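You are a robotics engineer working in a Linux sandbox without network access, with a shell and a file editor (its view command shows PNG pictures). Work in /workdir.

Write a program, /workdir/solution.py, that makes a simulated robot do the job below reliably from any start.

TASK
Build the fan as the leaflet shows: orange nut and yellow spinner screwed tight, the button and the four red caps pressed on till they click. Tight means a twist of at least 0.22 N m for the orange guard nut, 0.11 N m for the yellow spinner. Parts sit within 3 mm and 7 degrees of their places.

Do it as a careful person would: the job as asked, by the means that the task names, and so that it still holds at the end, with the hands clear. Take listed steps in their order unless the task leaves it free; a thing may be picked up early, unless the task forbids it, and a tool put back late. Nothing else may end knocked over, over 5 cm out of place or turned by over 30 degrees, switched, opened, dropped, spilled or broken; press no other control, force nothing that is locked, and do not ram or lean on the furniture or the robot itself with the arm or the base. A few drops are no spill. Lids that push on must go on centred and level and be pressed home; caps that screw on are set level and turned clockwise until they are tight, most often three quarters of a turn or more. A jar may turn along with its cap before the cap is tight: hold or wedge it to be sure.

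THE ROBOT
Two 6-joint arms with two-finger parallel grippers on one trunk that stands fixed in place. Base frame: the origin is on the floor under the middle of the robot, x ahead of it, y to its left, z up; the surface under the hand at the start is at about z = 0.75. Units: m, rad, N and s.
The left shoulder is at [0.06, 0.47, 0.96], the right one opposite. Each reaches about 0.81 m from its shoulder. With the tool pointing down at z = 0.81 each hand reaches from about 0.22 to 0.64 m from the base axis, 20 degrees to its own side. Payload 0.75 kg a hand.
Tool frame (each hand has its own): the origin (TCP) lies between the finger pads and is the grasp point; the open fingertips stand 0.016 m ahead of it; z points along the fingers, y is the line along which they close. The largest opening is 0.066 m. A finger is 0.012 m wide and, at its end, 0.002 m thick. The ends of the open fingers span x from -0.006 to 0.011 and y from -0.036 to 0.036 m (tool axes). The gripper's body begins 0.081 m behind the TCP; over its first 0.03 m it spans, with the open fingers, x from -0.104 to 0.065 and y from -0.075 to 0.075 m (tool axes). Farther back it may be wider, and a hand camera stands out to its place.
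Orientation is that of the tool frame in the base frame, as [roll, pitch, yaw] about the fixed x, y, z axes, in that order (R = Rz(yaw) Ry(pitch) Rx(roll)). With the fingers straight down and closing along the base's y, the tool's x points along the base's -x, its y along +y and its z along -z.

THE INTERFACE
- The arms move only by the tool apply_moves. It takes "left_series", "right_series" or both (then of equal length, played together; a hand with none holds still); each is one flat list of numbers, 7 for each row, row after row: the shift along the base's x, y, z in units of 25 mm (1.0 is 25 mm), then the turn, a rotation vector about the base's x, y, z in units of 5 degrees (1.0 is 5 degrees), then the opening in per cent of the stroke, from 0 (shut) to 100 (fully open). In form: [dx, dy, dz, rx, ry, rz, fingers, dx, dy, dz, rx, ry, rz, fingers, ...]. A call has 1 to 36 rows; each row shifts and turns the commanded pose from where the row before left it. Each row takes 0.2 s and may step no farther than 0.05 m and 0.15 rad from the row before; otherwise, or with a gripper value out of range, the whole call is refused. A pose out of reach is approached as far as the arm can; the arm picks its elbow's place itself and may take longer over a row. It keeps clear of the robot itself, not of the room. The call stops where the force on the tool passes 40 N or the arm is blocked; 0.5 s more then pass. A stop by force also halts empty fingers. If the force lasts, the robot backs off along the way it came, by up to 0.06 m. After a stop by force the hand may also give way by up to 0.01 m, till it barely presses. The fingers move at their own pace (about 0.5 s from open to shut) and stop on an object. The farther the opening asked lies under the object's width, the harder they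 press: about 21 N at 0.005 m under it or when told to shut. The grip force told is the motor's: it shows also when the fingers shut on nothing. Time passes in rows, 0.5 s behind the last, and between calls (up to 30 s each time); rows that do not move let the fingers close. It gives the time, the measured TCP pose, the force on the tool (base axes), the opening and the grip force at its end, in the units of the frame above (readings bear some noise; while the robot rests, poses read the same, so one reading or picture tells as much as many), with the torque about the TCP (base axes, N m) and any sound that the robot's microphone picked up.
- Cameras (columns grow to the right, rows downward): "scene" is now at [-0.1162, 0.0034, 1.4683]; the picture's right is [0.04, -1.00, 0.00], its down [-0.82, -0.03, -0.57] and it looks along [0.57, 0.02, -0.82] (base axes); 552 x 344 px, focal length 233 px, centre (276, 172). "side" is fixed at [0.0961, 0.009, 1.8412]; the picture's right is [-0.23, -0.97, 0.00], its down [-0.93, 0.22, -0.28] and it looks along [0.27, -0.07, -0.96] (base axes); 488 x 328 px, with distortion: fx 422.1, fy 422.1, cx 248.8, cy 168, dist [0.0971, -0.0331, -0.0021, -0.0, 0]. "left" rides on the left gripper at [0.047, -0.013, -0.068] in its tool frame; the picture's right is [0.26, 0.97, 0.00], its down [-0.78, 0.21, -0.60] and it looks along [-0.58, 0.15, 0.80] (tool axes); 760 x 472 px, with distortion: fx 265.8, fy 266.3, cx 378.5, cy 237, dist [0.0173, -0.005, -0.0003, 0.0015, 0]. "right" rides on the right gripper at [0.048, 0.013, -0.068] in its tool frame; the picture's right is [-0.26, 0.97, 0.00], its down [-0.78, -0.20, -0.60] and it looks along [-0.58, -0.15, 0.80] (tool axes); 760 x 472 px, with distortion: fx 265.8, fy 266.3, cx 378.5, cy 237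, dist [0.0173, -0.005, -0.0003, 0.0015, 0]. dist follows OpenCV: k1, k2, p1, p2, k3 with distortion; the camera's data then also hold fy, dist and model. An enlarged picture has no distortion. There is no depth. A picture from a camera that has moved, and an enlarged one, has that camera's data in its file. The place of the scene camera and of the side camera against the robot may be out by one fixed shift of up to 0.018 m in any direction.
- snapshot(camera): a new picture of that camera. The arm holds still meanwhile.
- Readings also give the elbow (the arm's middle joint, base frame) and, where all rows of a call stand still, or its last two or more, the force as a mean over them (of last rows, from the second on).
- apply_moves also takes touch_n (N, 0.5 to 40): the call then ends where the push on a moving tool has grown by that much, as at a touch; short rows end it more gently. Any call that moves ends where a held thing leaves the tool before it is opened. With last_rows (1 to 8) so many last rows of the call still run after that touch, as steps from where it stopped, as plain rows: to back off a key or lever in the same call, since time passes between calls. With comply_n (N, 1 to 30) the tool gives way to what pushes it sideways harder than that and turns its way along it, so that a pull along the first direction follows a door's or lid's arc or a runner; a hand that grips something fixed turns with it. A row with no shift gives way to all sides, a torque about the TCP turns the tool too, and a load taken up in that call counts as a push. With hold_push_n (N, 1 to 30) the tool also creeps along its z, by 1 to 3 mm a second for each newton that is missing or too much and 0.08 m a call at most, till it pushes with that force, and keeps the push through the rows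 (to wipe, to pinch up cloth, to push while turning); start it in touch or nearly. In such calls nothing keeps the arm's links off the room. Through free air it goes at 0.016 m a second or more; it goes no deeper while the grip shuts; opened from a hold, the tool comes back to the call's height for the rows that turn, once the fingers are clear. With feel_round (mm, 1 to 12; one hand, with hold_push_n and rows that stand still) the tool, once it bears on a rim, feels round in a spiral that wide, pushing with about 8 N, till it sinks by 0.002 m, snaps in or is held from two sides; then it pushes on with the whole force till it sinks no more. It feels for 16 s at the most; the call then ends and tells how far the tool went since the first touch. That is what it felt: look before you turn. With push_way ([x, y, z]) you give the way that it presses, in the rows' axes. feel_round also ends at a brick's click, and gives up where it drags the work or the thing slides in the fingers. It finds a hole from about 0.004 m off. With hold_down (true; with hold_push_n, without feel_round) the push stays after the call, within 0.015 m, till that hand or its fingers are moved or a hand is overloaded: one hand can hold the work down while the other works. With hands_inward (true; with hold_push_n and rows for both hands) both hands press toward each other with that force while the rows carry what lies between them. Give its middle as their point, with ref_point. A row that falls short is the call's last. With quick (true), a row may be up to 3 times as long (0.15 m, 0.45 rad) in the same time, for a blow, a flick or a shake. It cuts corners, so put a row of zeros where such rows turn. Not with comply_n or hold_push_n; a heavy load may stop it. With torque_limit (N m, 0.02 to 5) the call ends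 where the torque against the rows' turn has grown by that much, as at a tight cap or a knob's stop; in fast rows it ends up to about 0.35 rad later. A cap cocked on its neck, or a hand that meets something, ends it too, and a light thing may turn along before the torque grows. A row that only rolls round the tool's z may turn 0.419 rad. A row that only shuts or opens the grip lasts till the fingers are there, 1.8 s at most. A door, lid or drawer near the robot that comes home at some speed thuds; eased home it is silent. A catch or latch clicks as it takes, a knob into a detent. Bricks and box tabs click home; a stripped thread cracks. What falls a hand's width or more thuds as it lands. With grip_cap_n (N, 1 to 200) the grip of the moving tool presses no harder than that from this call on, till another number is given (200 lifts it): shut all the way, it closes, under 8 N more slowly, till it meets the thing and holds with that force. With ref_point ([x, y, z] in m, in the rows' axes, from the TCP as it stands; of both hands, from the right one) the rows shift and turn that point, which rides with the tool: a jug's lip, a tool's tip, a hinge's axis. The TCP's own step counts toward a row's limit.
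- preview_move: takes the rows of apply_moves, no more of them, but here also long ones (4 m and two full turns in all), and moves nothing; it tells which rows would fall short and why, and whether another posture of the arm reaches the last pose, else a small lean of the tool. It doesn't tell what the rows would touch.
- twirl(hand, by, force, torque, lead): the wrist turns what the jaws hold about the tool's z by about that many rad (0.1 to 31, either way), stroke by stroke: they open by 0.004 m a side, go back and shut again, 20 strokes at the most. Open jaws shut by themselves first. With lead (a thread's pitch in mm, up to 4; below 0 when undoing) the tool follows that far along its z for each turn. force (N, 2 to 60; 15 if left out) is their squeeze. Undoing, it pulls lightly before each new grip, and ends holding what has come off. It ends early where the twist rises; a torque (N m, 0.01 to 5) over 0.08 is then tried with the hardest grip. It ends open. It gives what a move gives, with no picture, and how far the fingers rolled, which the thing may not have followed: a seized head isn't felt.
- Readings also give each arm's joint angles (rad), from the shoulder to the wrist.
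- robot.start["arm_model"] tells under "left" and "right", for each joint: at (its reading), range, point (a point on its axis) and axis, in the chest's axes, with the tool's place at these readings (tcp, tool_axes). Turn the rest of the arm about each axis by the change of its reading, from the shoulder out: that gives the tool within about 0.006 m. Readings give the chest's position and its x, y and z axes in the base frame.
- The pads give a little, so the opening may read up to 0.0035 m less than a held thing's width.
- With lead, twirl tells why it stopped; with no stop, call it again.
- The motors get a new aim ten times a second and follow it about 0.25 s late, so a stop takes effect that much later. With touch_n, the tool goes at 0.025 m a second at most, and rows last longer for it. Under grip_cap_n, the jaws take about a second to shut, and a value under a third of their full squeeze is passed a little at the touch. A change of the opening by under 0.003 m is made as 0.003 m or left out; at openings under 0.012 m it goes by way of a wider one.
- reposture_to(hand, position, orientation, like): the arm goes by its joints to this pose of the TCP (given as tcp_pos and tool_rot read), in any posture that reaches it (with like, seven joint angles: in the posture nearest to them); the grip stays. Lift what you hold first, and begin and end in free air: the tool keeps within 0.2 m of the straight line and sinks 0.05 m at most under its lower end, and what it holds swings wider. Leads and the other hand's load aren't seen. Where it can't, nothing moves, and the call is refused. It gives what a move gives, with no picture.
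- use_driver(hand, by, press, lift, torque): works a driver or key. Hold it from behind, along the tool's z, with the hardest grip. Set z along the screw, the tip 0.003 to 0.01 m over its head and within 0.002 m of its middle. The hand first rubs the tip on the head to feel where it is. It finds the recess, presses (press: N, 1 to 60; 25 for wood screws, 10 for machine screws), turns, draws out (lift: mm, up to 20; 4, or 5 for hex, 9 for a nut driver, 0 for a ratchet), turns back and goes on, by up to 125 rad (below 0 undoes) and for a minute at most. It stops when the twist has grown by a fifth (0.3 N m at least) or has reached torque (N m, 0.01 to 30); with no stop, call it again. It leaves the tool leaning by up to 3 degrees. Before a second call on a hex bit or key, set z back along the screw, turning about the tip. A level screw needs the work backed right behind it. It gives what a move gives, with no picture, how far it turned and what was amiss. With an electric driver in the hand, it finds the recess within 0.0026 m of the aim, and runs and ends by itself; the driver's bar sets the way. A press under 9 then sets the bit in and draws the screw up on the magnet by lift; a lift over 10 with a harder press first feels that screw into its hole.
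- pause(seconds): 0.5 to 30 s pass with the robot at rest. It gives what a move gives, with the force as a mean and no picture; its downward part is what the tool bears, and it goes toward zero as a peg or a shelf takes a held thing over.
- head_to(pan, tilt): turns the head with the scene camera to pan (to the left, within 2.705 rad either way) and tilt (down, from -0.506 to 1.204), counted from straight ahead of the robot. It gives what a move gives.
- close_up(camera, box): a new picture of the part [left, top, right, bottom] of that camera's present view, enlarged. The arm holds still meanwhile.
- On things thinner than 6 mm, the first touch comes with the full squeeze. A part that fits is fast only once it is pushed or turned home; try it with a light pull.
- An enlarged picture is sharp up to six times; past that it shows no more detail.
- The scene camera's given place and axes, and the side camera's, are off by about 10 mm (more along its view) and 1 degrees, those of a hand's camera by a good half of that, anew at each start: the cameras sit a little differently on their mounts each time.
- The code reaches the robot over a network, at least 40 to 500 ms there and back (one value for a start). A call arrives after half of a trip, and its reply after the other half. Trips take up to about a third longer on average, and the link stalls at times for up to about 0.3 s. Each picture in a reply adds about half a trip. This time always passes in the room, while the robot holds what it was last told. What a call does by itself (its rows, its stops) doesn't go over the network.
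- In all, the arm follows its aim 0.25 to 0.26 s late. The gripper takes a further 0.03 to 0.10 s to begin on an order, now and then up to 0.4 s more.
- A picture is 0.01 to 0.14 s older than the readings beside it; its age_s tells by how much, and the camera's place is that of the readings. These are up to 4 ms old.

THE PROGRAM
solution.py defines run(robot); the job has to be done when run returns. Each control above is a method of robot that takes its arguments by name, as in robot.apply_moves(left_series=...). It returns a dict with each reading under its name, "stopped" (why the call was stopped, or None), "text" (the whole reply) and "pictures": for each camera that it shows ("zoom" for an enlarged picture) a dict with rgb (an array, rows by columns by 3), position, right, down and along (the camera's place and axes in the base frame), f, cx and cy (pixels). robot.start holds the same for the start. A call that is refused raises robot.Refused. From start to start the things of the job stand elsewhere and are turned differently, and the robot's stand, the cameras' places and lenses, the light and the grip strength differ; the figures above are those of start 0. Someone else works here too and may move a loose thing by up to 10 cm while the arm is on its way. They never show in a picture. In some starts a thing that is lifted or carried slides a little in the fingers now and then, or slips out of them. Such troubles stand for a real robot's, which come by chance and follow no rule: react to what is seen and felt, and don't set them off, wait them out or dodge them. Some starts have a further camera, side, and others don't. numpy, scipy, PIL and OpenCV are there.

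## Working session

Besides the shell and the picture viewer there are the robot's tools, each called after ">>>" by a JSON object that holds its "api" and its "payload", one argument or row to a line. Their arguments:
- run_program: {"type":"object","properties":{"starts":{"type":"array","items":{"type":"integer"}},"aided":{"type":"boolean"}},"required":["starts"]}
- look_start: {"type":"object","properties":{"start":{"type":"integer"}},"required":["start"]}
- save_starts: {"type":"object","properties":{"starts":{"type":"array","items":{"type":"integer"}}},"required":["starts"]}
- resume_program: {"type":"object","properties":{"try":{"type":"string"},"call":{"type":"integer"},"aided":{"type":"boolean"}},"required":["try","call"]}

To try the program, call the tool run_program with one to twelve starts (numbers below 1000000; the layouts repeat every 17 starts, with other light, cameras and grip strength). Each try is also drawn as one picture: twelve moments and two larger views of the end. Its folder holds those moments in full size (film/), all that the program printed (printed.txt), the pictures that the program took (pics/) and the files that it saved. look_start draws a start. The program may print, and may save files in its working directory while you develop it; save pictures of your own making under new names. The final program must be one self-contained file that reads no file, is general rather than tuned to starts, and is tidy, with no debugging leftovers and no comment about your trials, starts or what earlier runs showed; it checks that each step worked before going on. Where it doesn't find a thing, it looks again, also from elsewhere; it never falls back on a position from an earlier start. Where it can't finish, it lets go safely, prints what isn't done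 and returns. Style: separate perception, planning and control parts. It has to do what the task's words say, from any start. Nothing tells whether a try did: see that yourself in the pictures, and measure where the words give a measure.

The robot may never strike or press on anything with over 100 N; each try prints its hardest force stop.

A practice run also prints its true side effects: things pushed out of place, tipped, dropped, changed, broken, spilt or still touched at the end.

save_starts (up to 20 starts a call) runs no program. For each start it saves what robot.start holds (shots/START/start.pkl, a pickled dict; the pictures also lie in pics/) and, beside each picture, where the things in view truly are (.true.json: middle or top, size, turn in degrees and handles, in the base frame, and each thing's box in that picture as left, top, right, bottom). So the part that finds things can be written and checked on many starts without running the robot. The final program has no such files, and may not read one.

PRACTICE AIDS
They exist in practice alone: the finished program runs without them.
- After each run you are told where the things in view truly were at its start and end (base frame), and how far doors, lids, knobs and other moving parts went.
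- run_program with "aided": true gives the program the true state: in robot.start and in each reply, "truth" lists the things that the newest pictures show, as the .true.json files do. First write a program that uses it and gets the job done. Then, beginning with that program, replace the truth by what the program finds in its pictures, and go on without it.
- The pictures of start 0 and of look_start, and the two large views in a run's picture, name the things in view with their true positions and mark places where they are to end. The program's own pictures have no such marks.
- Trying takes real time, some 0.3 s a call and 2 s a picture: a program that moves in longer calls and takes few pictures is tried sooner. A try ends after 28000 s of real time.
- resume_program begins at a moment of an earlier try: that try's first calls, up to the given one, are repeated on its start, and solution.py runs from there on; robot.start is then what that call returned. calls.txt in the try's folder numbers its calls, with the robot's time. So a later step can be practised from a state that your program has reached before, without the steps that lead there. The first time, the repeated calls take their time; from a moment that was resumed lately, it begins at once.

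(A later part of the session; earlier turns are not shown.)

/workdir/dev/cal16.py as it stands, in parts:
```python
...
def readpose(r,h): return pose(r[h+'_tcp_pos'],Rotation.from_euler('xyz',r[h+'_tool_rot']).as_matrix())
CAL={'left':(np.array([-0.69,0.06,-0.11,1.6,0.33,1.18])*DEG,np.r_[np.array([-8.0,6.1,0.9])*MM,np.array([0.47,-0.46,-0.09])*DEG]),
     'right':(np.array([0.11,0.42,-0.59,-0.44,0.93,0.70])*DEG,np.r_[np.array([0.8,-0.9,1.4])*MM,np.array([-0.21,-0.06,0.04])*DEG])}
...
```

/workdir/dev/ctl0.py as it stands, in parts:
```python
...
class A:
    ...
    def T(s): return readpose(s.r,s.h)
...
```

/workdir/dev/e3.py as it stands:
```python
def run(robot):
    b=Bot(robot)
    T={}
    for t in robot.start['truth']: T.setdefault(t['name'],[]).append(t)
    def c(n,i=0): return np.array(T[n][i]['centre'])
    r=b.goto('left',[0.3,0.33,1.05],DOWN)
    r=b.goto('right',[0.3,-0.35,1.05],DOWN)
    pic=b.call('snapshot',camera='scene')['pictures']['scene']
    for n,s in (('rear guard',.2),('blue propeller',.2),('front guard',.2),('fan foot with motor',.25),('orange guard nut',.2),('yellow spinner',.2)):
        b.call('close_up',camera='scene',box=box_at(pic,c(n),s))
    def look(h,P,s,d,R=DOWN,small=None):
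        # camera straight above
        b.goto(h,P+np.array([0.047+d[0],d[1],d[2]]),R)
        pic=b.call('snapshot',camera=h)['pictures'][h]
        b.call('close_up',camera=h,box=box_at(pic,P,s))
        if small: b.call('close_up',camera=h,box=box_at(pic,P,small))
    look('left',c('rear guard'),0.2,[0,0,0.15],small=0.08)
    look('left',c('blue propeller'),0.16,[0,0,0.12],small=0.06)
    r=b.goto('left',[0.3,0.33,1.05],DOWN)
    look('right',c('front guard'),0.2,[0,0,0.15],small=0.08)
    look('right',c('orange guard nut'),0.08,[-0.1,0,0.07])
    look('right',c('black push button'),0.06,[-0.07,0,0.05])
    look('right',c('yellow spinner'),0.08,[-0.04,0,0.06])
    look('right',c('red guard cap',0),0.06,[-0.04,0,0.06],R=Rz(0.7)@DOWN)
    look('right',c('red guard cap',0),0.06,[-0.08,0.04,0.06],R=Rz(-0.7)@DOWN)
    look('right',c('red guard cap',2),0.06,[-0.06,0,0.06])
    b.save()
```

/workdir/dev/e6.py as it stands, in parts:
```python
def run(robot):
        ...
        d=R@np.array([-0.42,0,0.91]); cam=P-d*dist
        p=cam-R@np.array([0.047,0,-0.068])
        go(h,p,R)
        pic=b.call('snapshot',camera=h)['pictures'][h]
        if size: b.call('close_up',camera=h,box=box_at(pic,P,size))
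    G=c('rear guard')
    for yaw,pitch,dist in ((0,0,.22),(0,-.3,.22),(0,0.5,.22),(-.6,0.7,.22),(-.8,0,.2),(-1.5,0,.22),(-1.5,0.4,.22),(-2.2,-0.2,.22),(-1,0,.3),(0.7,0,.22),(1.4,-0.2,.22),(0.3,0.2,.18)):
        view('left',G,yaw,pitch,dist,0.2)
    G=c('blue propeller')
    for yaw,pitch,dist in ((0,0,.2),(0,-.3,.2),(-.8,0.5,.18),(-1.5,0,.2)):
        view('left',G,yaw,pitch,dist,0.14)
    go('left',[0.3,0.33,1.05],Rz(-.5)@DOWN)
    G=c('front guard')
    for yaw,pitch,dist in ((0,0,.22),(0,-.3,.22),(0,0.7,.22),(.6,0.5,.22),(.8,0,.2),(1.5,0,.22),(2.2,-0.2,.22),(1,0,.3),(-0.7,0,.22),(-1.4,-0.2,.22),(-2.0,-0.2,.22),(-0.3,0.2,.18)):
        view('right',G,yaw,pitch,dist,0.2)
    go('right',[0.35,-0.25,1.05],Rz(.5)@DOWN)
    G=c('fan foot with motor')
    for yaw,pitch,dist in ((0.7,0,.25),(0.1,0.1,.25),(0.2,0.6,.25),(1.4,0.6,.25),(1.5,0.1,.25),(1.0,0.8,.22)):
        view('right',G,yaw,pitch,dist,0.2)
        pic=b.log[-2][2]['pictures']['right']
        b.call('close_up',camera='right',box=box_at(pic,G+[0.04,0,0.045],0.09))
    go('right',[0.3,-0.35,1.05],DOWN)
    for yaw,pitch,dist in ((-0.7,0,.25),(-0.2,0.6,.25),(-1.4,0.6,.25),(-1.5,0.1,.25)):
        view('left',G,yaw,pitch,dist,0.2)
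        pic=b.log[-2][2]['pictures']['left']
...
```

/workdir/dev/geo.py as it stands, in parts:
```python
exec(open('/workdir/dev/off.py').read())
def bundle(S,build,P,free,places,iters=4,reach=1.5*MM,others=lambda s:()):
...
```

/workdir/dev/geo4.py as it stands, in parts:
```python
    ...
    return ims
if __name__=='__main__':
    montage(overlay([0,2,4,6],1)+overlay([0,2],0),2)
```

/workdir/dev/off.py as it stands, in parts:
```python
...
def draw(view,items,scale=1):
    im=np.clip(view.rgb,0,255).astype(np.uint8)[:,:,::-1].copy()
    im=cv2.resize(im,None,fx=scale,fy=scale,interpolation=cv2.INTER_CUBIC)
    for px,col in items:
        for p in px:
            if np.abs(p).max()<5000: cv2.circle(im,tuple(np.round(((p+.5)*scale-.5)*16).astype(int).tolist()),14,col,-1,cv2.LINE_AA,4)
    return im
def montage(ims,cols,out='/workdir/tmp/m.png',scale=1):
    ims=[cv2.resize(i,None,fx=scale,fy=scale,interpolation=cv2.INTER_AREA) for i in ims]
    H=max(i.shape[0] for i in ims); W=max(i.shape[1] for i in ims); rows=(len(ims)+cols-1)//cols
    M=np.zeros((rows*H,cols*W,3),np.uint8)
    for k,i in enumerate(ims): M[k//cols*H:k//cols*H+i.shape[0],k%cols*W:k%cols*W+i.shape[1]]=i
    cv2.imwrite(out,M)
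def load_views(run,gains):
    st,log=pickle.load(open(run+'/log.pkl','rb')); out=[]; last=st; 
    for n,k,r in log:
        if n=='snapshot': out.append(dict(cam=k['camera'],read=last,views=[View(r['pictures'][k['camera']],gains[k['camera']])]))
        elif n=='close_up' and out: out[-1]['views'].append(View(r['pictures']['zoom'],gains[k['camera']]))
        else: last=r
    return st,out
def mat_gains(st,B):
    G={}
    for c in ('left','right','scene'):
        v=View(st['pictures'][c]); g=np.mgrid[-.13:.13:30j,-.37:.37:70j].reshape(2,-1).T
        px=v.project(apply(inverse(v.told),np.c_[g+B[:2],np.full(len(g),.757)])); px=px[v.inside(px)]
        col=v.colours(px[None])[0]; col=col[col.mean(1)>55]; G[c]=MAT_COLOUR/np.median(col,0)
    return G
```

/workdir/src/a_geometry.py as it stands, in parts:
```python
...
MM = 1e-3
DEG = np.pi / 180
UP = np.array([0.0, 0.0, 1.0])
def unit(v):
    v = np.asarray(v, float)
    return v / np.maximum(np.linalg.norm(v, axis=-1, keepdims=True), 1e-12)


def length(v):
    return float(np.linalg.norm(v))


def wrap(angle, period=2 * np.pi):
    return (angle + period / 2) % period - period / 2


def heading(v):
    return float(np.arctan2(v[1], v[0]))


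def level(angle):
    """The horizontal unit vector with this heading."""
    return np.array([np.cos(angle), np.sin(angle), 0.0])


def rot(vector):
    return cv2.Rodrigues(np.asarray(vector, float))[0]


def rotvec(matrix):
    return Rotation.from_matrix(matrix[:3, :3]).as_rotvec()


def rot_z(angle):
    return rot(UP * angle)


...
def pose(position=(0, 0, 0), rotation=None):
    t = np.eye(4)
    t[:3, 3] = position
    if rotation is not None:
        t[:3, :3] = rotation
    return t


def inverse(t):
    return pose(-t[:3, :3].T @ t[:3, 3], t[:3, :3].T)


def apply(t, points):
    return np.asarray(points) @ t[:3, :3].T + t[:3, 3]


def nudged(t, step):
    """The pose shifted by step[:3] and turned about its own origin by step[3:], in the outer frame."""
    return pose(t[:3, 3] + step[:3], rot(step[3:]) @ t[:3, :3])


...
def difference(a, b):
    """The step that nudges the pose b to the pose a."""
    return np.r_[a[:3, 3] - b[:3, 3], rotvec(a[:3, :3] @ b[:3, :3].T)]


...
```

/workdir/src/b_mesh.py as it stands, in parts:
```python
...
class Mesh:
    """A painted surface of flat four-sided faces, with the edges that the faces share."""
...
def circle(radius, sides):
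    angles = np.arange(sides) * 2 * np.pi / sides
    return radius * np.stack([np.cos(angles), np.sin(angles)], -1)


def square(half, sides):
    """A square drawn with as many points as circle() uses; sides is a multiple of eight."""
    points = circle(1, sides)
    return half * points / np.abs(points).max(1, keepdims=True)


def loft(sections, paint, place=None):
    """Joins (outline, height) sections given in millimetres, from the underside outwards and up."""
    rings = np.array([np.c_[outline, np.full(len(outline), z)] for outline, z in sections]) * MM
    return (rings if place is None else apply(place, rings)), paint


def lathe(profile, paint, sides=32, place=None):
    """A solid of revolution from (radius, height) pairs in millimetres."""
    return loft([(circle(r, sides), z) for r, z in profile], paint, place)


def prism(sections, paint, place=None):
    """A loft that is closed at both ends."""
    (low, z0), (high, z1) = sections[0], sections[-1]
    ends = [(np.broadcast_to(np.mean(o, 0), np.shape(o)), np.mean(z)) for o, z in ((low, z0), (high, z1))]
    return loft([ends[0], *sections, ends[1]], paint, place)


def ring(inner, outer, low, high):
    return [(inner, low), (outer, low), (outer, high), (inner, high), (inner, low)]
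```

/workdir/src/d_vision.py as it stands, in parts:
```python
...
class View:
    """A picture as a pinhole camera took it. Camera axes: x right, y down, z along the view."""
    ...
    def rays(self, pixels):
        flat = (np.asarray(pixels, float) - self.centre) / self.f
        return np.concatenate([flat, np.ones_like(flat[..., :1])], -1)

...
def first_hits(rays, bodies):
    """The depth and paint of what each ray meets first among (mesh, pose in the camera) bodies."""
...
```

View /workdir/tmp/m.png

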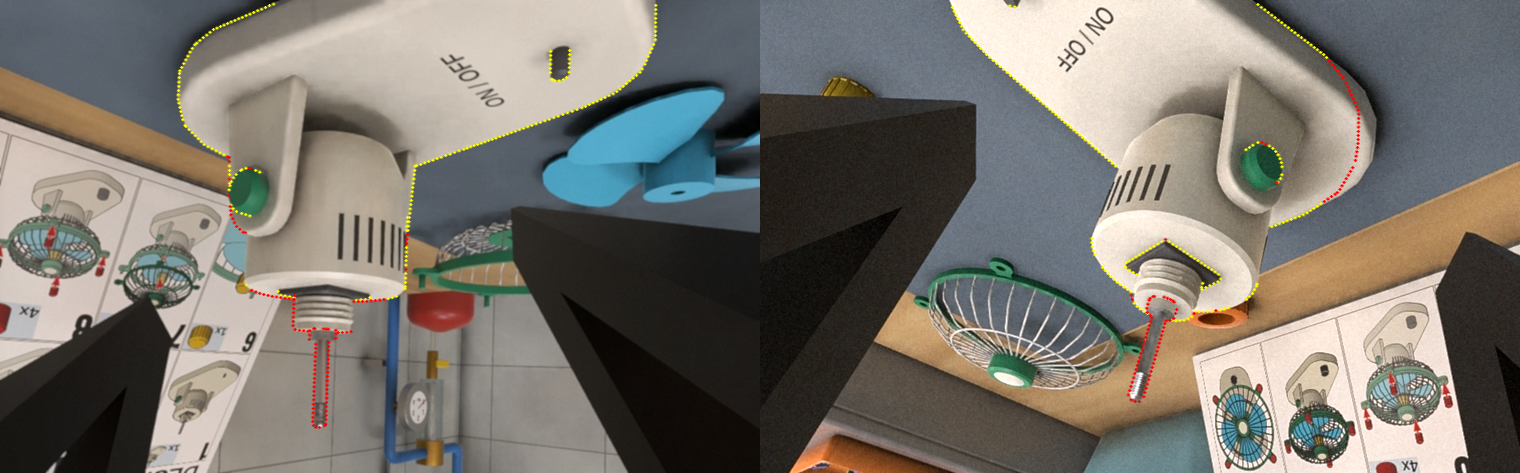

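```bash
cd /workdir && cat > src/c_shapes.py <<'E'
# Every part's own frame has its origin in the middle of its underside and z up its axis.
# The foot's origin lies under the shaft, with x towards the toe.
PIN_ANGLES = np.pi / 4 + np.arange(4) * np.pi / 2
PIN_CIRCLE = 99 * MM
PEG = np.array([100, 0, 20]) * MM


def on_pin_circle(angle):
    return pose(level(angle) * PIN_CIRCLE, rot_z(angle))


def foot_mesh():
    half = np.array([(125.1, 0), (124.6, 17.9), (119.6, 31.4), (109.5, 41.7), (96.1, 46.5), (40.1, 55.2),
                     (-8, 62.7), (-21.8, 61.3), (-38.3, 55.5), (-53.6, 42.5), (-63.7, 24.5), (-66.6, 0)])
    plate = np.vstack([half, half[-2:0:-1] * [1, -1]])
    inset = plate + 1.5 * unit(np.roll(plate, -1, 0) - np.roll(plate, 1, 0))[:, ::-1] * [-1, 1]
    key = square(14.8, 8)[1::2]
    lofts = [prism([(inset, 2), (plate, 5), (plate, 17.8), (inset, 20.3)], CREAM),
             lathe([(0, 30), (28, 30), (36.1, 42), (36.1, 93), (34.1, 95), (0, 95)], CREAM),
             prism([(key, 95), (key, 97.5)], DARK),
             lathe([(13.5, 97.5), (13.5, 112.5), (5.9, 112.5), (5.9, 117), (2.95, 117), (2.95, 155), (2, 156),
                    (0, 156)], [CREAM] * 2 + [STEEL] * 5, 24),
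             lathe([(2.9, 20), (2.9, 29.6), (2.3, 30.2), (0, 30.2)], DARK, 16, pose(PEG * [1, 1, 0]))]
    bracket = np.vstack([circle(15.7, 16)[:9], [(-19, -43), (19, -43)]])
    for angle in (0, np.pi):
        place = pose(63 * MM * UP, rot_z(angle) @ rot([np.pi / 2, 0, 0]))
        lofts.append(prism([(bracket, 37.5), (bracket, 43.6)], CREAM, place))
        lofts.append(lathe([(8.5, 43.6), (8.5, 49.4), (7, 50.9), (0, 50.9)], GREEN, 24, place))
    return Mesh(*lofts)


def rear_guard_mesh():
    hole, hub = square(15.55, 48), circle(37.05, 48)
    lug = np.vstack([np.roll(circle(8.9, 24), 6, 0)[:13], [(-13, 8.9), (-13, -8.9)]])
    lofts = [lathe(ring(82.95, 88, 33.8, 42.1), GREEN, 96),
             loft([(hole, 0), (hub, 0), (hub, 3.1), (hole, 3.1), (hole, 0)], GREEN)]
    for angle in PIN_ANGLES:
        lofts.append(prism([(lug, 37.4), (lug, 42)], GREEN, on_pin_circle(angle)))
        lofts.append(lathe([(2.95, 42), (2.95, 54.2), (2.35, 54.8), (0, 54.8)], GREEN, 16, on_pin_circle(angle)))
    return Mesh(*lofts)


def front_guard_mesh():
    bridge = np.array([(-14, -6.1), (-6, -6.1), (-6, 6.1), (-14, 6.1)])
    lofts = [lathe(ring(83.05, 88, 0, 6), GREEN, 96),
             lathe([(0, 41), (20, 41), (20, 53.5), (18, 55.8), (13.1, 55.8), (0, 56)], [GREEN] * 4 + [CREAM])]
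    for angle in PIN_ANGLES:
        lofts.append(lathe(ring(3.65, 9, 0, 3.9), GREEN, 24, on_pin_circle(angle)))
        lofts.append(prism([(bridge, 0), (bridge, 3.9)], GREEN, on_pin_circle(angle)))
    return Mesh(*lofts)


def propeller_mesh():
    blade = np.array([(13.4, -5.3, 5.7), (39.9, -17.9, 4.1), (47.5, -20.6, 3.9), (55, -20.7, 4), (62.3, -16.9, 4.7),
                      (68.2, -8.3, 6), (71.3, 4.5, 7.8), (70.4, 18.4, 9.8), (63.9, 32.9, 12.1), (54.4, 42.1, 14.2),
                      (46.4, 44.8, 15.4), (39, 42, 16.6), (27.5, 21.3, 15.7), (21.1, 13.4, 15), (11.3, 4.8, 14.4)])
    sections = [(blade[:, :2], blade[:, 2] - 0.6), (blade[:, :2], blade[:, 2])]
    return Mesh(lathe(ring(3.35, 16.1, 0, 28), BLUE),
                *(prism(sections, BLUE, pose(rotation=rot_z(k * np.pi / 2))) for k in range(4)))


def knob_mesh(radius, shoulder, crown, height, paint):
    """A round cap with a bevelled top and a blind hole underneath; the crown is (radius, height)."""
    return Mesh(lathe([(0, 1), (3.3, 1), (3.3, 0), (radius, 0), (radius, shoulder), crown, (0, height)],
                      [HIDDEN] * 2 + [paint] * 4))


def finger_mesh(opening):
    """Both fingers in the tool frame. Only their slim ends are modelled closely enough to be fitted."""
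    sections = [(-70, -24, 26, 9, 52), (-38, -21, 24, 5, 46), (-24, -16, 16.4, 3.9, 19.7), (16, -1.4, 8.6, -0.1, 1.6)]
    lofts = []
    for side in (1, -1):
        outlines = [((np.array([(x1, y0), (x1, y1), (x0, y1), (x0, y0)]) + [0, opening / MM / 2]) * [1, side], z)
                    for z, x0, x1, y0, y1 in sections]
        lofts.append(prism([(outline[::side], z) for outline, z in outlines], [HIDDEN] * 3 + [FINGER] * 2))
    return Mesh(*lofts)


@dataclass(frozen=True, eq=False)
class Kind:
    name: str
    mesh: Mesh
    paint: int
    radius: float           # of the circle that holds the whole part
    height: float
    period: float           # the turn about its axis after which it looks the same; 0 for round parts


FOOT = Kind("foot", foot_mesh(), CREAM, 126 * MM, 156 * MM, 2 * np.pi)
REAR = Kind("rear guard", rear_guard_mesh(), GREEN, 108 * MM, 55 * MM, np.pi / 2)
FRONT = Kind("front guard", front_guard_mesh(), GREEN, 108 * MM, 56 * MM, np.pi / 2)
PROPELLER = Kind("propeller", propeller_mesh(), BLUE, 73 * MM, 28 * MM, np.pi / 2)
NUT = Kind("nut", Mesh(lathe([(14, 0), (23.85, 0), (23.85, 13.2), (22.5, 14.1), (14, 14.1), (14, 0)], ORANGE, 48)),
           ORANGE, 24 * MM, 14 * MM, 0)
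SPINNER = Kind("spinner", knob_mesh(13.47, 16.2, (10.75, 19.7), 21, YELLOW), YELLOW, 13.5 * MM, 21 * MM, 0)
BUTTON = Kind("button", knob_mesh(10.95, 14.7, (10.2, 16.5), 17, DARK), DARK, 11 * MM, 17 * MM, 0)
CAP = Kind("cap", knob_mesh(7.98, 15.85, (7.25, 17.45), 18, RED), RED, 8 * MM, 18 * MM, 0)


E
cat > dev/t1.py <<'E'
exec(open('/workdir/dev/cal16.py').read())
st0=pickle.load(open('runs/008_start16/log.pkl','rb'))[0]
st,S=load_views('runs/013_start16',mat_gains(st0,[.445,.01]))
ims=[]
for i in (0,2,5):
    s=S[i]; h=s['cam']; M=nudged(inverse(readpose(st,h))@View(st['pictures'][h]).told,CAL[h][1]); v=s['views'][0]
    g=np.mgrid[0:472:6,0:760:6].reshape(2,-1).T[:,::-1]
    d,p=first_hits(v.rays(g),[(finger_mesh(s['read'][h+'_opening']),inverse(M))])
    ims.append(draw(v,[(g[p==FINGER],(0,255,255)),(g[p==HIDDEN],(0,0,255))]))
montage(ims,3,scale=.75)
E
python dev/t1.py
```

```text
(no output)
```

View /workdir/tmp/m.png

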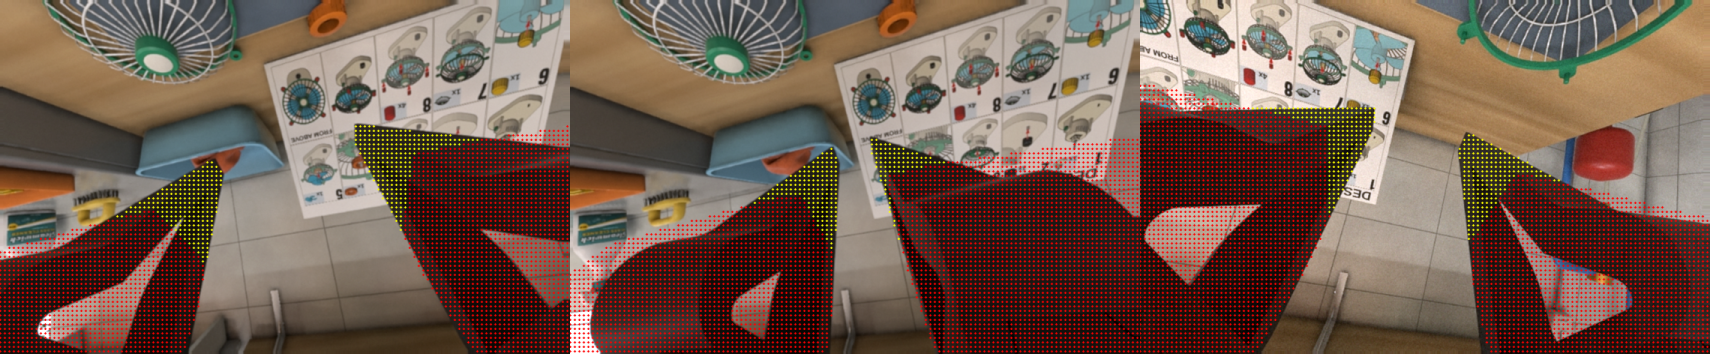

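```bash
cd /workdir && cat > dev/lay.py <<'E'
exec(open('/workdir/dev/off.py').read())
def truth(k):
    T={}
    for f in sorted(glob.glob(f'shots/{k}/pics/*.true.json')):
        D={}
        for t in json.load(open(f))['things']: D.setdefault(t['name'],[]).append(t)
        for n in D:
            if len(D[n])>len(T.get(n,[])): T[n]=D[n]
    return T
def shaft(t):
    a=(t['yaw']-90)*DEG; return np.array(t['centre'])-level(a)*0.0293,a
if __name__=='__main__':
    im=np.full((1500,1800,3),255,np.uint8)
    for k in range(17):
        T={}
        for s in (k+34,k+17,k): 
            for n,v in truth(s).items():
                if len(v)>=len(T.get(n,[])): T[n]=v
        d=lambda p,s:np.hypot(p[0]-.06,p[1]-s*.47)
        S,a=shaft(T['fan foot with motor'][0]); b=T['fan parts board'][0]['centre']
        row=f"{k:2d} board {b[0]:.3f},{b[1]:.3f} shaft {S[0]:.2f},{S[1]:.2f} toe {wrap(a)/DEG:4.0f} L{d(S,1):.2f} R{d(S,-1):.2f}"
        for n in ('rear guard','blue propeller','front guard','orange guard nut','black push button','yellow spinner'):
            p=T[n][0]['centre']; row+=f" |{n.split()[-1][:3]} L{d(p,1):.2f} R{d(p,-1):.2f}"
        row+=' caps R'+','.join(f"{d(t['centre'],-1):.2f}" for t in T['red guard cap']); print(row)
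        ox,oy=k%4*450+225,k//4*300+390
        P=lambda p:(int(ox-p[1]*400),int(oy-p[0]*500*.8-40))
        cv2.rectangle(im,P((b[0]-.155,b[1]-.4)),P((b[0]+.155,b[1]+.4)),(200,180,160),-1)
        for s in (1,-1):
            for r,c in ((.46,(0,0,0)),(.55,(150,150,150))):
                pts=[P((.06+r*np.cos(t),s*.47+r*np.sin(t))) for t in np.linspace(-s*1.2,s*.1,30)]; cv2.polylines(im,[np.array(pts)],False,c)
        for n,r,c in (('rear guard',.088,(0,160,0)),('blue propeller',.071,(255,150,0)),('front guard',.088,(0,90,0)),('orange guard nut',.024,(0,120,255)),('black push button',.011,(0,0,0)),('yellow spinner',.0135,(0,220,220)),('red guard cap',.008,(0,0,255))):
            for t in T[n]: cv2.circle(im,P(t['centre']),int(r*400),c,-1)
        cv2.fillPoly(im,[np.array([P(S+rot_z(a)@p) for p in FOOT.mesh.points[44:66]])],(235,245,250)); cv2.circle(im,P(S),3,(0,0,0),-1)
        if 'desk fan leaflet' in T:
            t=T['desk fan leaflet'][0]; cv2.polylines(im,[np.array([P(np.array(t['centre'])+rot_z(t['yaw']*DEG)@[x*.21,y*.0965,0]) for x,y in ((1,1),(1,-1),(-1,-1),(-1,1))])],True,(200,0,200))
        cv2.putText(im,str(k),(ox-210,oy-330),0,.7,(0,0,0),2)
    cv2.imwrite('tmp/m.png',im)
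E
python dev/lay.py
```

```text
 0 board 0.445,0.010 shaft 0.55,-0.02 toe -159 L0.69 R0.67 |gua L0.47 R0.90 |pro L0.43 R0.71 |gua L0.94 R0.42 |nut L0.83 R0.58 |but L0.78 R0.48 |spi L0.68 R0.38 caps R0.39,0.27,0.41,0.31
 1 board 0.495,0.160 shaft 0.54,0.13 toe    3 L0.59 R0.77 |gua L0.49 R1.05 |pro L0.39 R0.86 |gua L0.78 R0.59 |nut L0.69 R0.72 |but L0.39 R0.73 |spi L0.69 R0.42 caps R0.50,0.45,0.49,0.47
 2 board 0.495,0.160 shaft 0.54,0.16 toe -180 L0.57 R0.79 |gua L0.49 R1.05 |pro L0.39 R0.86 |gua L0.83 R0.59 |nut L0.69 R0.67 |but L0.65 R0.44 |spi L0.63 R0.60 caps R0.61,0.36,0.49,0.44
 3 board 0.494,0.063 shaft 0.53,0.07 toe -180 L0.62 R0.71 |gua L0.50 R0.97 |pro L0.44 R0.78 |gua L0.91 R0.55 |nut L0.79 R0.68 |but L0.48 R0.64 |spi L0.61 R0.52 caps R0.29,0.41,0.41,0.37
 4 board 0.445,0.110 shaft 0.51,0.08 toe    6 L0.59 R0.71 |gua L0.44 R1.06 |pro L0.37 R0.80 |gua L0.82 R0.52 |nut L0.70 R0.65 |but L0.59 R0.45 |spi L0.50 R0.56 caps R0.70,0.30,0.42,0.33
 5 board 0.545,0.060 shaft 0.56,0.05 toe -178 L0.66 R0.72 |gua L0.55 R0.99 |pro L0.48 R0.80 |gua L0.89 R0.59 |nut L0.84 R0.71 |but L0.66 R0.52 |spi L0.78 R0.62 caps R0.38,0.41,0.47,0.49
 6 board 0.445,-0.040 shaft 0.49,-0.04 toe -180 L0.66 R0.61 |gua L0.57 R0.81 |pro L0.47 R0.66 |gua L1.01 R0.41 |nut L0.80 R0.54 |but L0.59 R0.46 |spi L0.64 R0.42 caps R0.34,0.40,0.25,0.26
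 7 board 0.495,0.110 shaft 0.46,0.10 toe   -8 L0.54 R0.69 |gua L0.49 R1.01 |pro L0.41 R0.82 |gua L0.91 R0.61 |nut L0.73 R0.68 |but L0.64 R0.60 |spi L0.65 R0.49 caps R0.39,0.35,0.54,0.43
 8 board 0.545,0.010 shaft 0.59,0.01 toe -180 L0.70 R0.71 |gua L0.55 R0.99 |pro L0.51 R0.76 |gua L1.00 R0.59 |nut L0.82 R0.65 |but L0.74 R0.55 |spi L0.73 R0.48 caps R0.58,0.41,0.42,0.41
 9 board 0.445,-0.040 shaft 0.49,-0.04 toe -180 L0.66 R0.61 |gua L0.49 R0.85 |pro L0.47 R0.66 |gua L0.99 R0.51 |nut L0.84 R0.60 |but L0.53 R0.52 |spi L0.63 R0.43 caps R0.24,0.33,0.34,0.28
10 board 0.495,0.110 shaft 0.54,0.11 toe -180 L0.60 R0.75 |gua L0.49 R1.01 |pro L0.34 R0.87 |gua L0.88 R0.60 |nut L0.74 R0.68 |but L0.49 R0.61 |spi L0.63 R0.47 caps R0.54,0.42,0.46,0.40
11 board 0.445,0.010 shaft 0.53,-0.01 toe   89 L0.67 R0.65 |gua L0.47 R0.90 |pro L0.43 R0.71 |gua L0.97 R0.51 |nut L0.80 R0.54 |but L0.68 R0.37 |spi L0.54 R0.51 caps R0.52,0.35,0.41,0.29
12 board 0.445,0.160 shaft 0.57,0.16 toe -180 L0.59 R0.81 |gua L0.44 R1.03 |pro L0.35 R0.84 |gua L0.85 R0.55 |nut L0.68 R0.67 |but L0.54 R0.51 |spi L0.55 R0.56 caps R0.63,0.39,0.36,0.48
13 board 0.445,0.160 shaft 0.48,0.16 toe -180 L0.52 R0.76 |gua L0.44 R1.03 |pro L0.35 R0.84 |gua L0.77 R0.56 |nut L0.68 R0.69 |but L0.57 R0.49 |spi L0.36 R0.71 caps R0.59,0.51,0.42,0.34
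14 board 0.445,0.110 shaft 0.49,0.11 toe -180 L0.56 R0.72 |gua L0.44 R1.06 |pro L0.43 R0.85 |gua L0.88 R0.51 |nut L0.78 R0.64 |but L0.65 R0.53 |spi L0.61 R0.50 caps R0.40,0.54,0.58,0.34
15 board 0.445,0.060 shaft 0.49,0.06 toe -180 L0.59 R0.68 |gua L0.44 R0.98 |pro L0.40 R0.75 |gua L0.87 R0.52 |nut L0.76 R0.63 |but L0.76 R0.32 |spi L0.61 R0.51 caps R0.60,0.30,0.42,0.37
16 board 0.445,0.010 shaft 0.49,0.01 toe -180 L0.63 R0.64 |gua L0.47 R0.90 |pro L0.43 R0.71 |gua L0.93 R0.50 |nut L0.82 R0.64 |but L0.55 R0.53 |spi L0.69 R0.43 caps R0.56,0.33,0.37,0.35
```

View /workdir/tmp/m.png

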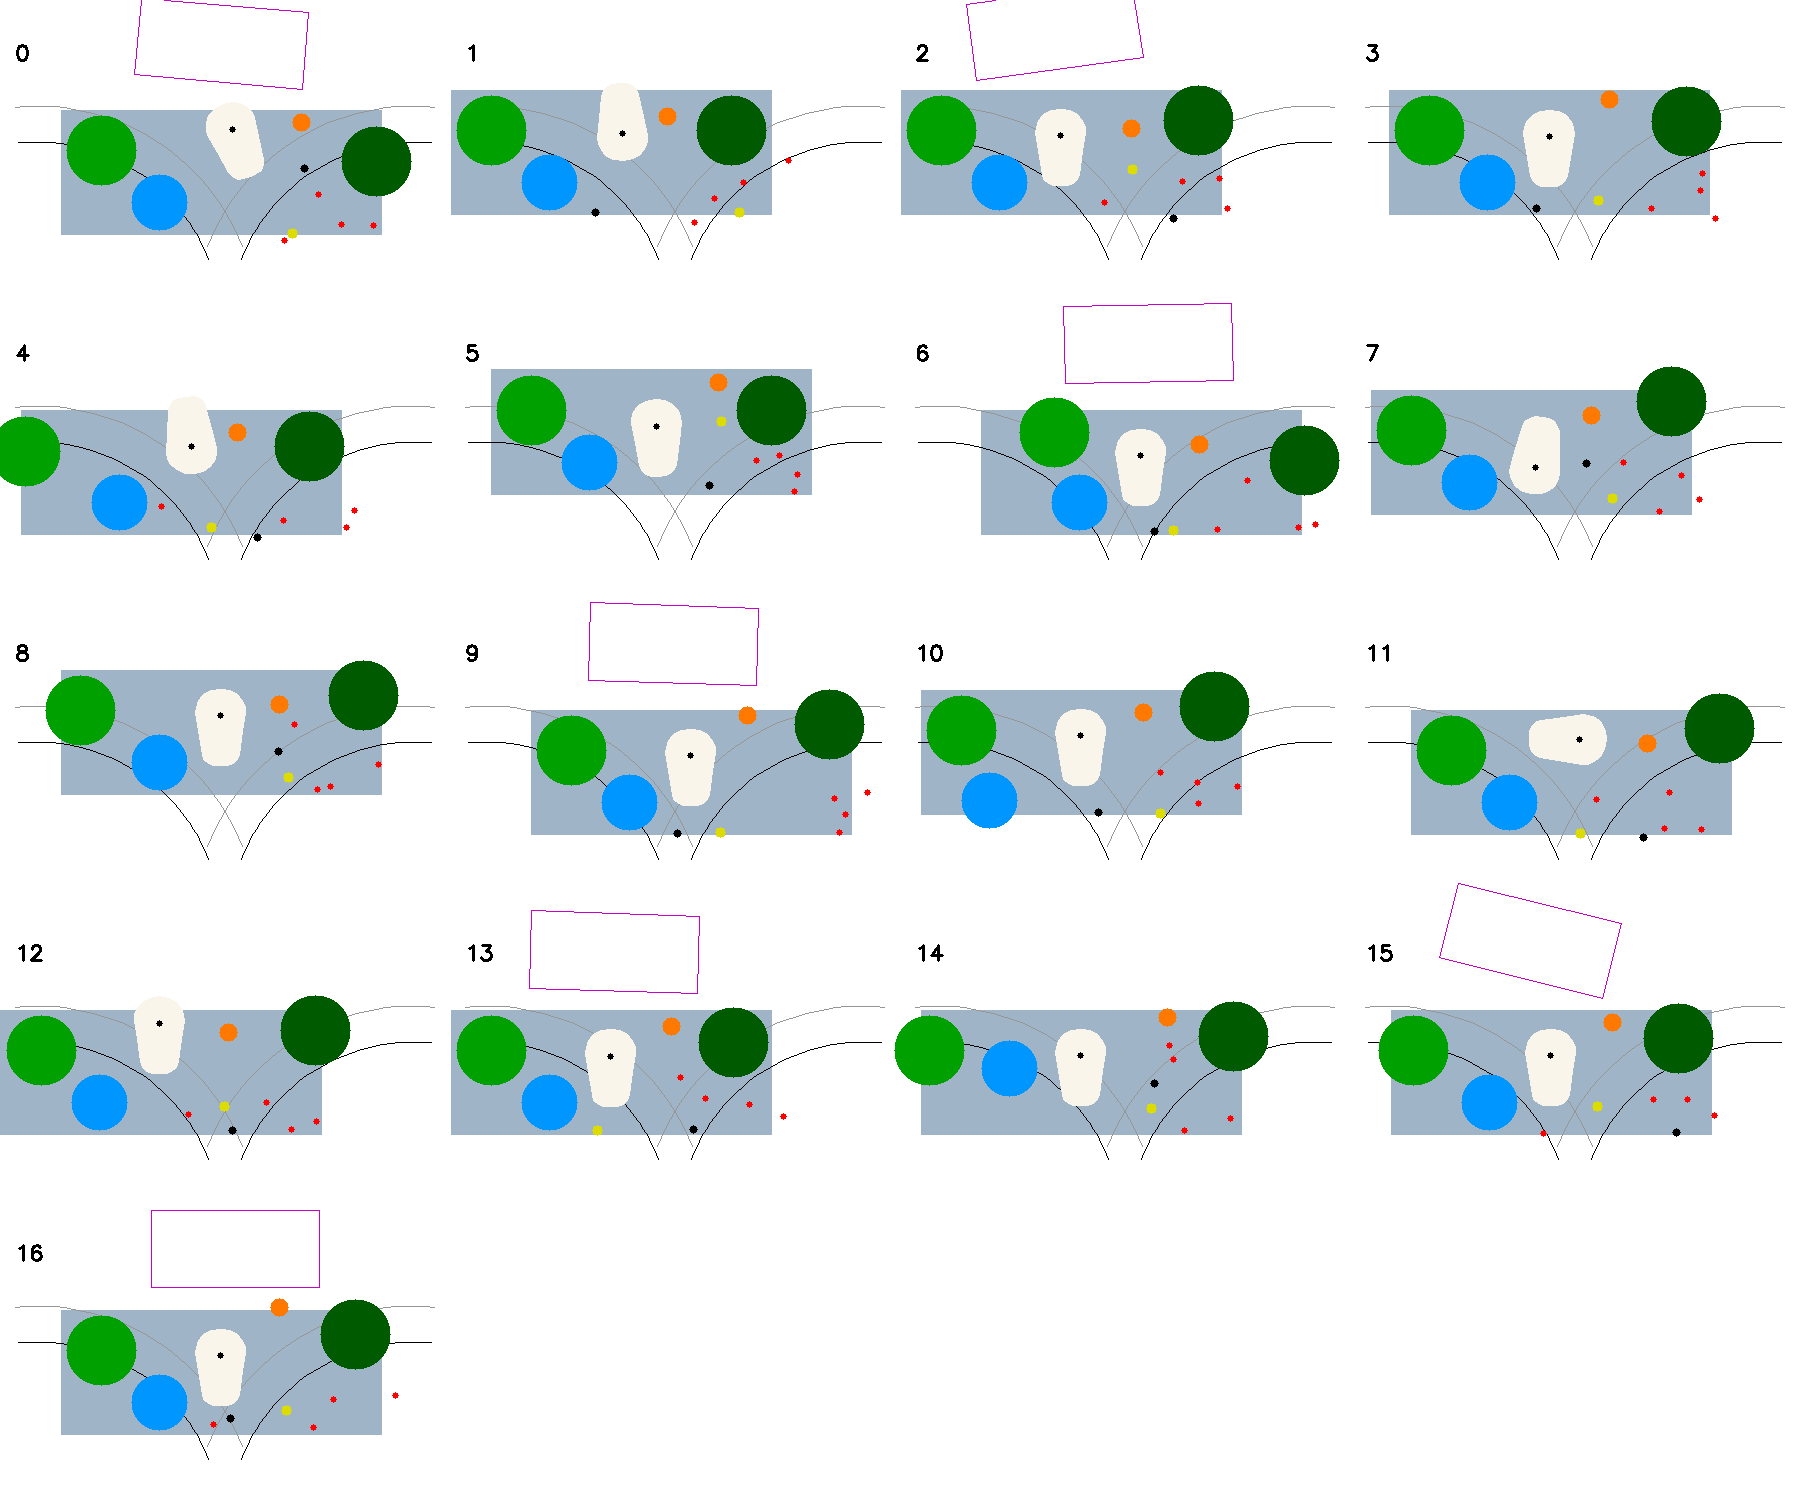

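```bash
cd /workdir && cp src/e_kin.py dev/kin_old.py && cat > src/e_kin.py <<'E'
# ======================================================================================
# Kinematics
# ======================================================================================

DOWN = np.diag([-1.0, 1.0, -1.0])


def rot_y(angle):
    return rot([0, angle, 0])


def facing(yaw, tilt=0.0):
    """A tool rotation: fingers down and leaning by tilt towards the heading yaw, closing across it."""
    return rot_z(yaw) @ rot_y(-tilt) @ DOWN


class Chain:
    """One arm: waist, shoulder, elbow and a three-axis wrist. With all joints at zero it points up."""
    MOVING = [0, 1, 3, 4, 5, 6]

    def __init__(self, start, side):
        model = start["arm_model"][side]
        chest = pose(start["chest position"], np.array(start["chest axes"]).T)
        angles = np.array(model["at"])[self.MOVING]
        _, self.shoulder, elbow, _, wrist, _ = apply(chest, np.array(model["point"])[self.MOVING])
        tool = chest @ pose(model["tcp"], Rotation.from_matrix(np.array(model["tool_axes"]).T).as_matrix())
        self.limits = np.array(model["range"])[self.MOVING]
        self.upper, self.fore = length(elbow - self.shoulder), length(wrist - elbow)
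        self.hand = length(tool[:3, 3] - wrist)
        self.crank = wrap(np.arctan2((elbow - self.shoulder) @ level(angles[0]), elbow[2] - self.shoulder[2])
                          - angles[1])
        self.twist = 0.0
        self.twist = np.pi / 2 * round(rotvec(self.forward(angles)[:3, :3].T @ tool[:3, :3])[2] / (np.pi / 2))

    def joints(self, q):
        """The places of the elbow and the wrist."""
        out = level(q[0])
        elbow = self.shoulder + self.upper * (np.sin(q[1] + self.crank) * out + np.cos(q[1] + self.crank) * UP)
        return elbow, elbow + self.fore * (np.sin(q[1] + q[2]) * out + np.cos(q[1] + q[2]) * UP)

    def forward(self, q):
        rotation = rot_z(q[0]) @ rot_y(q[1] + q[2]) @ rot_z(q[3]) @ rot_y(q[4]) @ rot_z(q[5] + self.twist)
        return pose(self.joints(q)[1] + self.hand * rotation[:, 2], rotation)

    def spare(self, tool):
        """How much farther the arm could stretch than this tool pose asks."""
        return self.upper + self.fore - length(tool[:3, 3] - self.hand * tool[:3, 2] - self.shoulder)

    def solve(self, tool):
        """The joint angles for a tool pose, elbow up; a pose out of reach gives the stretched arm."""
        to_wrist = tool[:3, 3] - self.hand * tool[:3, 2] - self.shoulder
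        waist = heading(to_wrist)
        bend = np.arccos(np.clip((to_wrist @ to_wrist - self.upper ** 2 - self.fore ** 2)
                                 / (2 * self.upper * self.fore), -1, 1))
        lean = (np.arctan2(length(to_wrist[:2]), to_wrist[2])
                - np.arctan2(self.fore * np.sin(bend), self.upper + self.fore * np.cos(bend)))
        w = (rot_z(waist) @ rot_y(lean + bend)).T @ tool[:3, :3]
        return np.array([waist, lean - self.crank, bend + self.crank, np.arctan2(w[1, 2], w[0, 2]),
                         np.arccos(np.clip(w[2, 2], -1, 1)), wrap(np.arctan2(w[2, 1], -w[2, 0]) - self.twist)])

    def reaches(self, tool, spare=8 * MM):
        """Whether the pose lies within reach, clear of the joints' limits and of a straight wrist."""
        if self.spare(tool) < spare:
            return False
        q = self.solve(tool)
        return bool((q > self.limits[:, 0] + 0.08).all() and (q < self.limits[:, 1] - 0.08).all()
                    and q[4] > 0.3 and abs(q[3]) < 1.3)


E
cat > dev/t2.py <<'E'
exec(open('/workdir/dev/off.py').read())
def readpose(r,h): return pose(r[h+'_tcp_pos'],Rotation.from_euler('xyz',r[h+'_tool_rot']).as_matrix())
st,log=pickle.load(open('runs/015_start16/log.pkl','rb'))
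for h in ('left','right'):
    c=Chain(st,h); print(c.shoulder,c.upper,c.fore,c.hand,c.crank,c.twist); E=[]
    for n,k,r in log:
        if n=='apply_moves' and k['h']==h:
            T=readpose(r,h); q=np.array(r[h+'_joint angles'])[c.MOVING]; E.append(np.r_[(c.solve(T)-q)*1e3,difference(c.forward(q),T)*1e3,length(difference(c.forward(c.solve(T)),T))])
    print(np.mean(E,0),np.std(E,0))
for k in (0,5,20,48):
    st=pickle.load(open(f'shots/{k}/start.pkl','rb'))
    for h in ('left','right'):
        c=Chain(st,h); print(c.shoulder,c.upper,c.fore,c.hand,c.crank,c.twist,st[h+'_joint angles'],c.solve(readpose(st,h)))
E
python dev/t2.py; python - <<'E'
import pickle,glob,numpy as np
A=[]
for k in range(57):
    st=pickle.load(open(f'/workdir/shots/{k}/start.pkl','rb'))
    A.append(np.r_[st['left_joint angles'],st['right_joint angles'],st['left_tcp_pos'],st['right_tcp_pos'],st['chest position'],st['head pan, tilt'],st['pictures']['scene']['position']])
np.set_printoptions(precision=3,suppress=True,linewidth=220); print(np.min(A,0)); print(np.max(A,0))
E
```

```text
[0.06 0.47 0.96] 0.30590830325442286 0.2999532296875631 0.19975968061648475 -1.0025460448571297 0.0
[-1513.285  1199.058 -1199.029   -65.512    -0.32   -194.541  -237.245   331.755   -53.125   -19.12      0.496  -229.305     0.   ] [ 398.206    0.718    0.792  676.734    1.209 2805.407   44.267   55.322   70.053   45.675    1.742 1730.463    0.   ]
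[ 0.06 -0.47  0.96] 0.30586890982903125 0.3000014333299093 0.19973817862391777 0.1959397084307377 0.0
[-0.429  0.03   0.212  0.478 -0.406 -0.01  -0.151  0.081  0.011 -0.459  0.262  0.785  0.   ] [0.714 0.885 1.02  2.404 1.285 2.581 0.277 0.279 0.328 1.145 1.095 1.134 0.   ]
[0.06 0.47 0.96] 0.305796680819135 0.3000517788649153 0.19976108229582656 -1.4697841849856934 0.0 [1.009, 0.84, 0.0, 0.476, 0.0, 1.85, 1.002] [-1.009  2.505 -1.188  0.001  1.849 -1.002]
[ 0.06 -0.47  0.96] 0.3058190968530251 0.2999708985885131 0.19973817862391754 0.19586397370640318 0.0 [0.681, 0.012, 0.0, 1.517, 0.0, 1.634, 0.675] [ 0.68   0.011  1.518 -0.001  1.632  0.676]
[0.06 0.47 0.96] 0.305852399042414 0.29999914999879584 0.19975577588645588 -0.4462225823831796 0.0 [0.908, 0.312, 0.0, 1.37, 0.0, 1.484, 0.904] [-0.908  0.955  0.726  0.001  1.484 -0.904]
[ 0.06 -0.47  0.96] 0.3058849783823978 0.3000124997395942 0.19974230898835627 0.19585724959363393 0.0 [0.869, 0.075, 0.0, 1.363, 0.0, 1.724, 0.862] [0.868 0.074 1.365 0.    1.724 0.863]
[0.06 0.47 0.96] 0.3058352661156003 0.2999642978755972 0.1997499937421776 -0.2935131458665978 0.0 [0.888, 0.206, 0.0, 1.421, 0.0, 1.538, 0.883] [-0.889  0.696  0.932  0.     1.537 -0.885]
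[ 0.06 -0.47  0.96] 0.3057952910036385 0.3000677423516231 0.19974418639850344 0.19592634988291824 0.0 [0.874, 0.141, 0.0, 1.218, 0.0, 1.803, 0.871] [ 0.876  0.14   1.22  -0.001  1.802  0.872]
[0.06 0.47 0.96] 0.3058473212100363 0.2999959737339313 0.1997517209019878 -0.48952610152981 0.0 [0.915, 0.339, 0.0, 1.332, 0.002, 1.494, 0.911] [-0.915  1.024  0.647 -0.     1.493 -0.911]
[ 0.06 -0.47  0.96] 0.30585305445652167 0.299987188950475 0.19977274590055982 0.1959614648000194 0.0 [-0.752, 0.054, 0.0, 1.765, -0.002, 1.351, -0.75] [-0.752  0.055  1.764 -0.001  1.35  -0.75 ]
[ 0.426  0.005  0.     0.353 -0.002  1.447  0.424 -0.752 -0.192  0.     0.899 -0.002  1.351 -0.75   0.26  -0.001  0.991  0.267 -0.717  0.983 -0.    -0.     0.96  -0.258  0.653 -0.125 -0.024  1.46 ]
[ 1.119  0.904  0.     1.634  0.003  1.909  1.114  1.075  0.524  0.     1.796  0.003  1.826  1.07   0.432  0.301  1.121  0.424 -0.057  1.124  0.     0.     0.96   0.283  1.056 -0.095  0.028  1.5  ]
```

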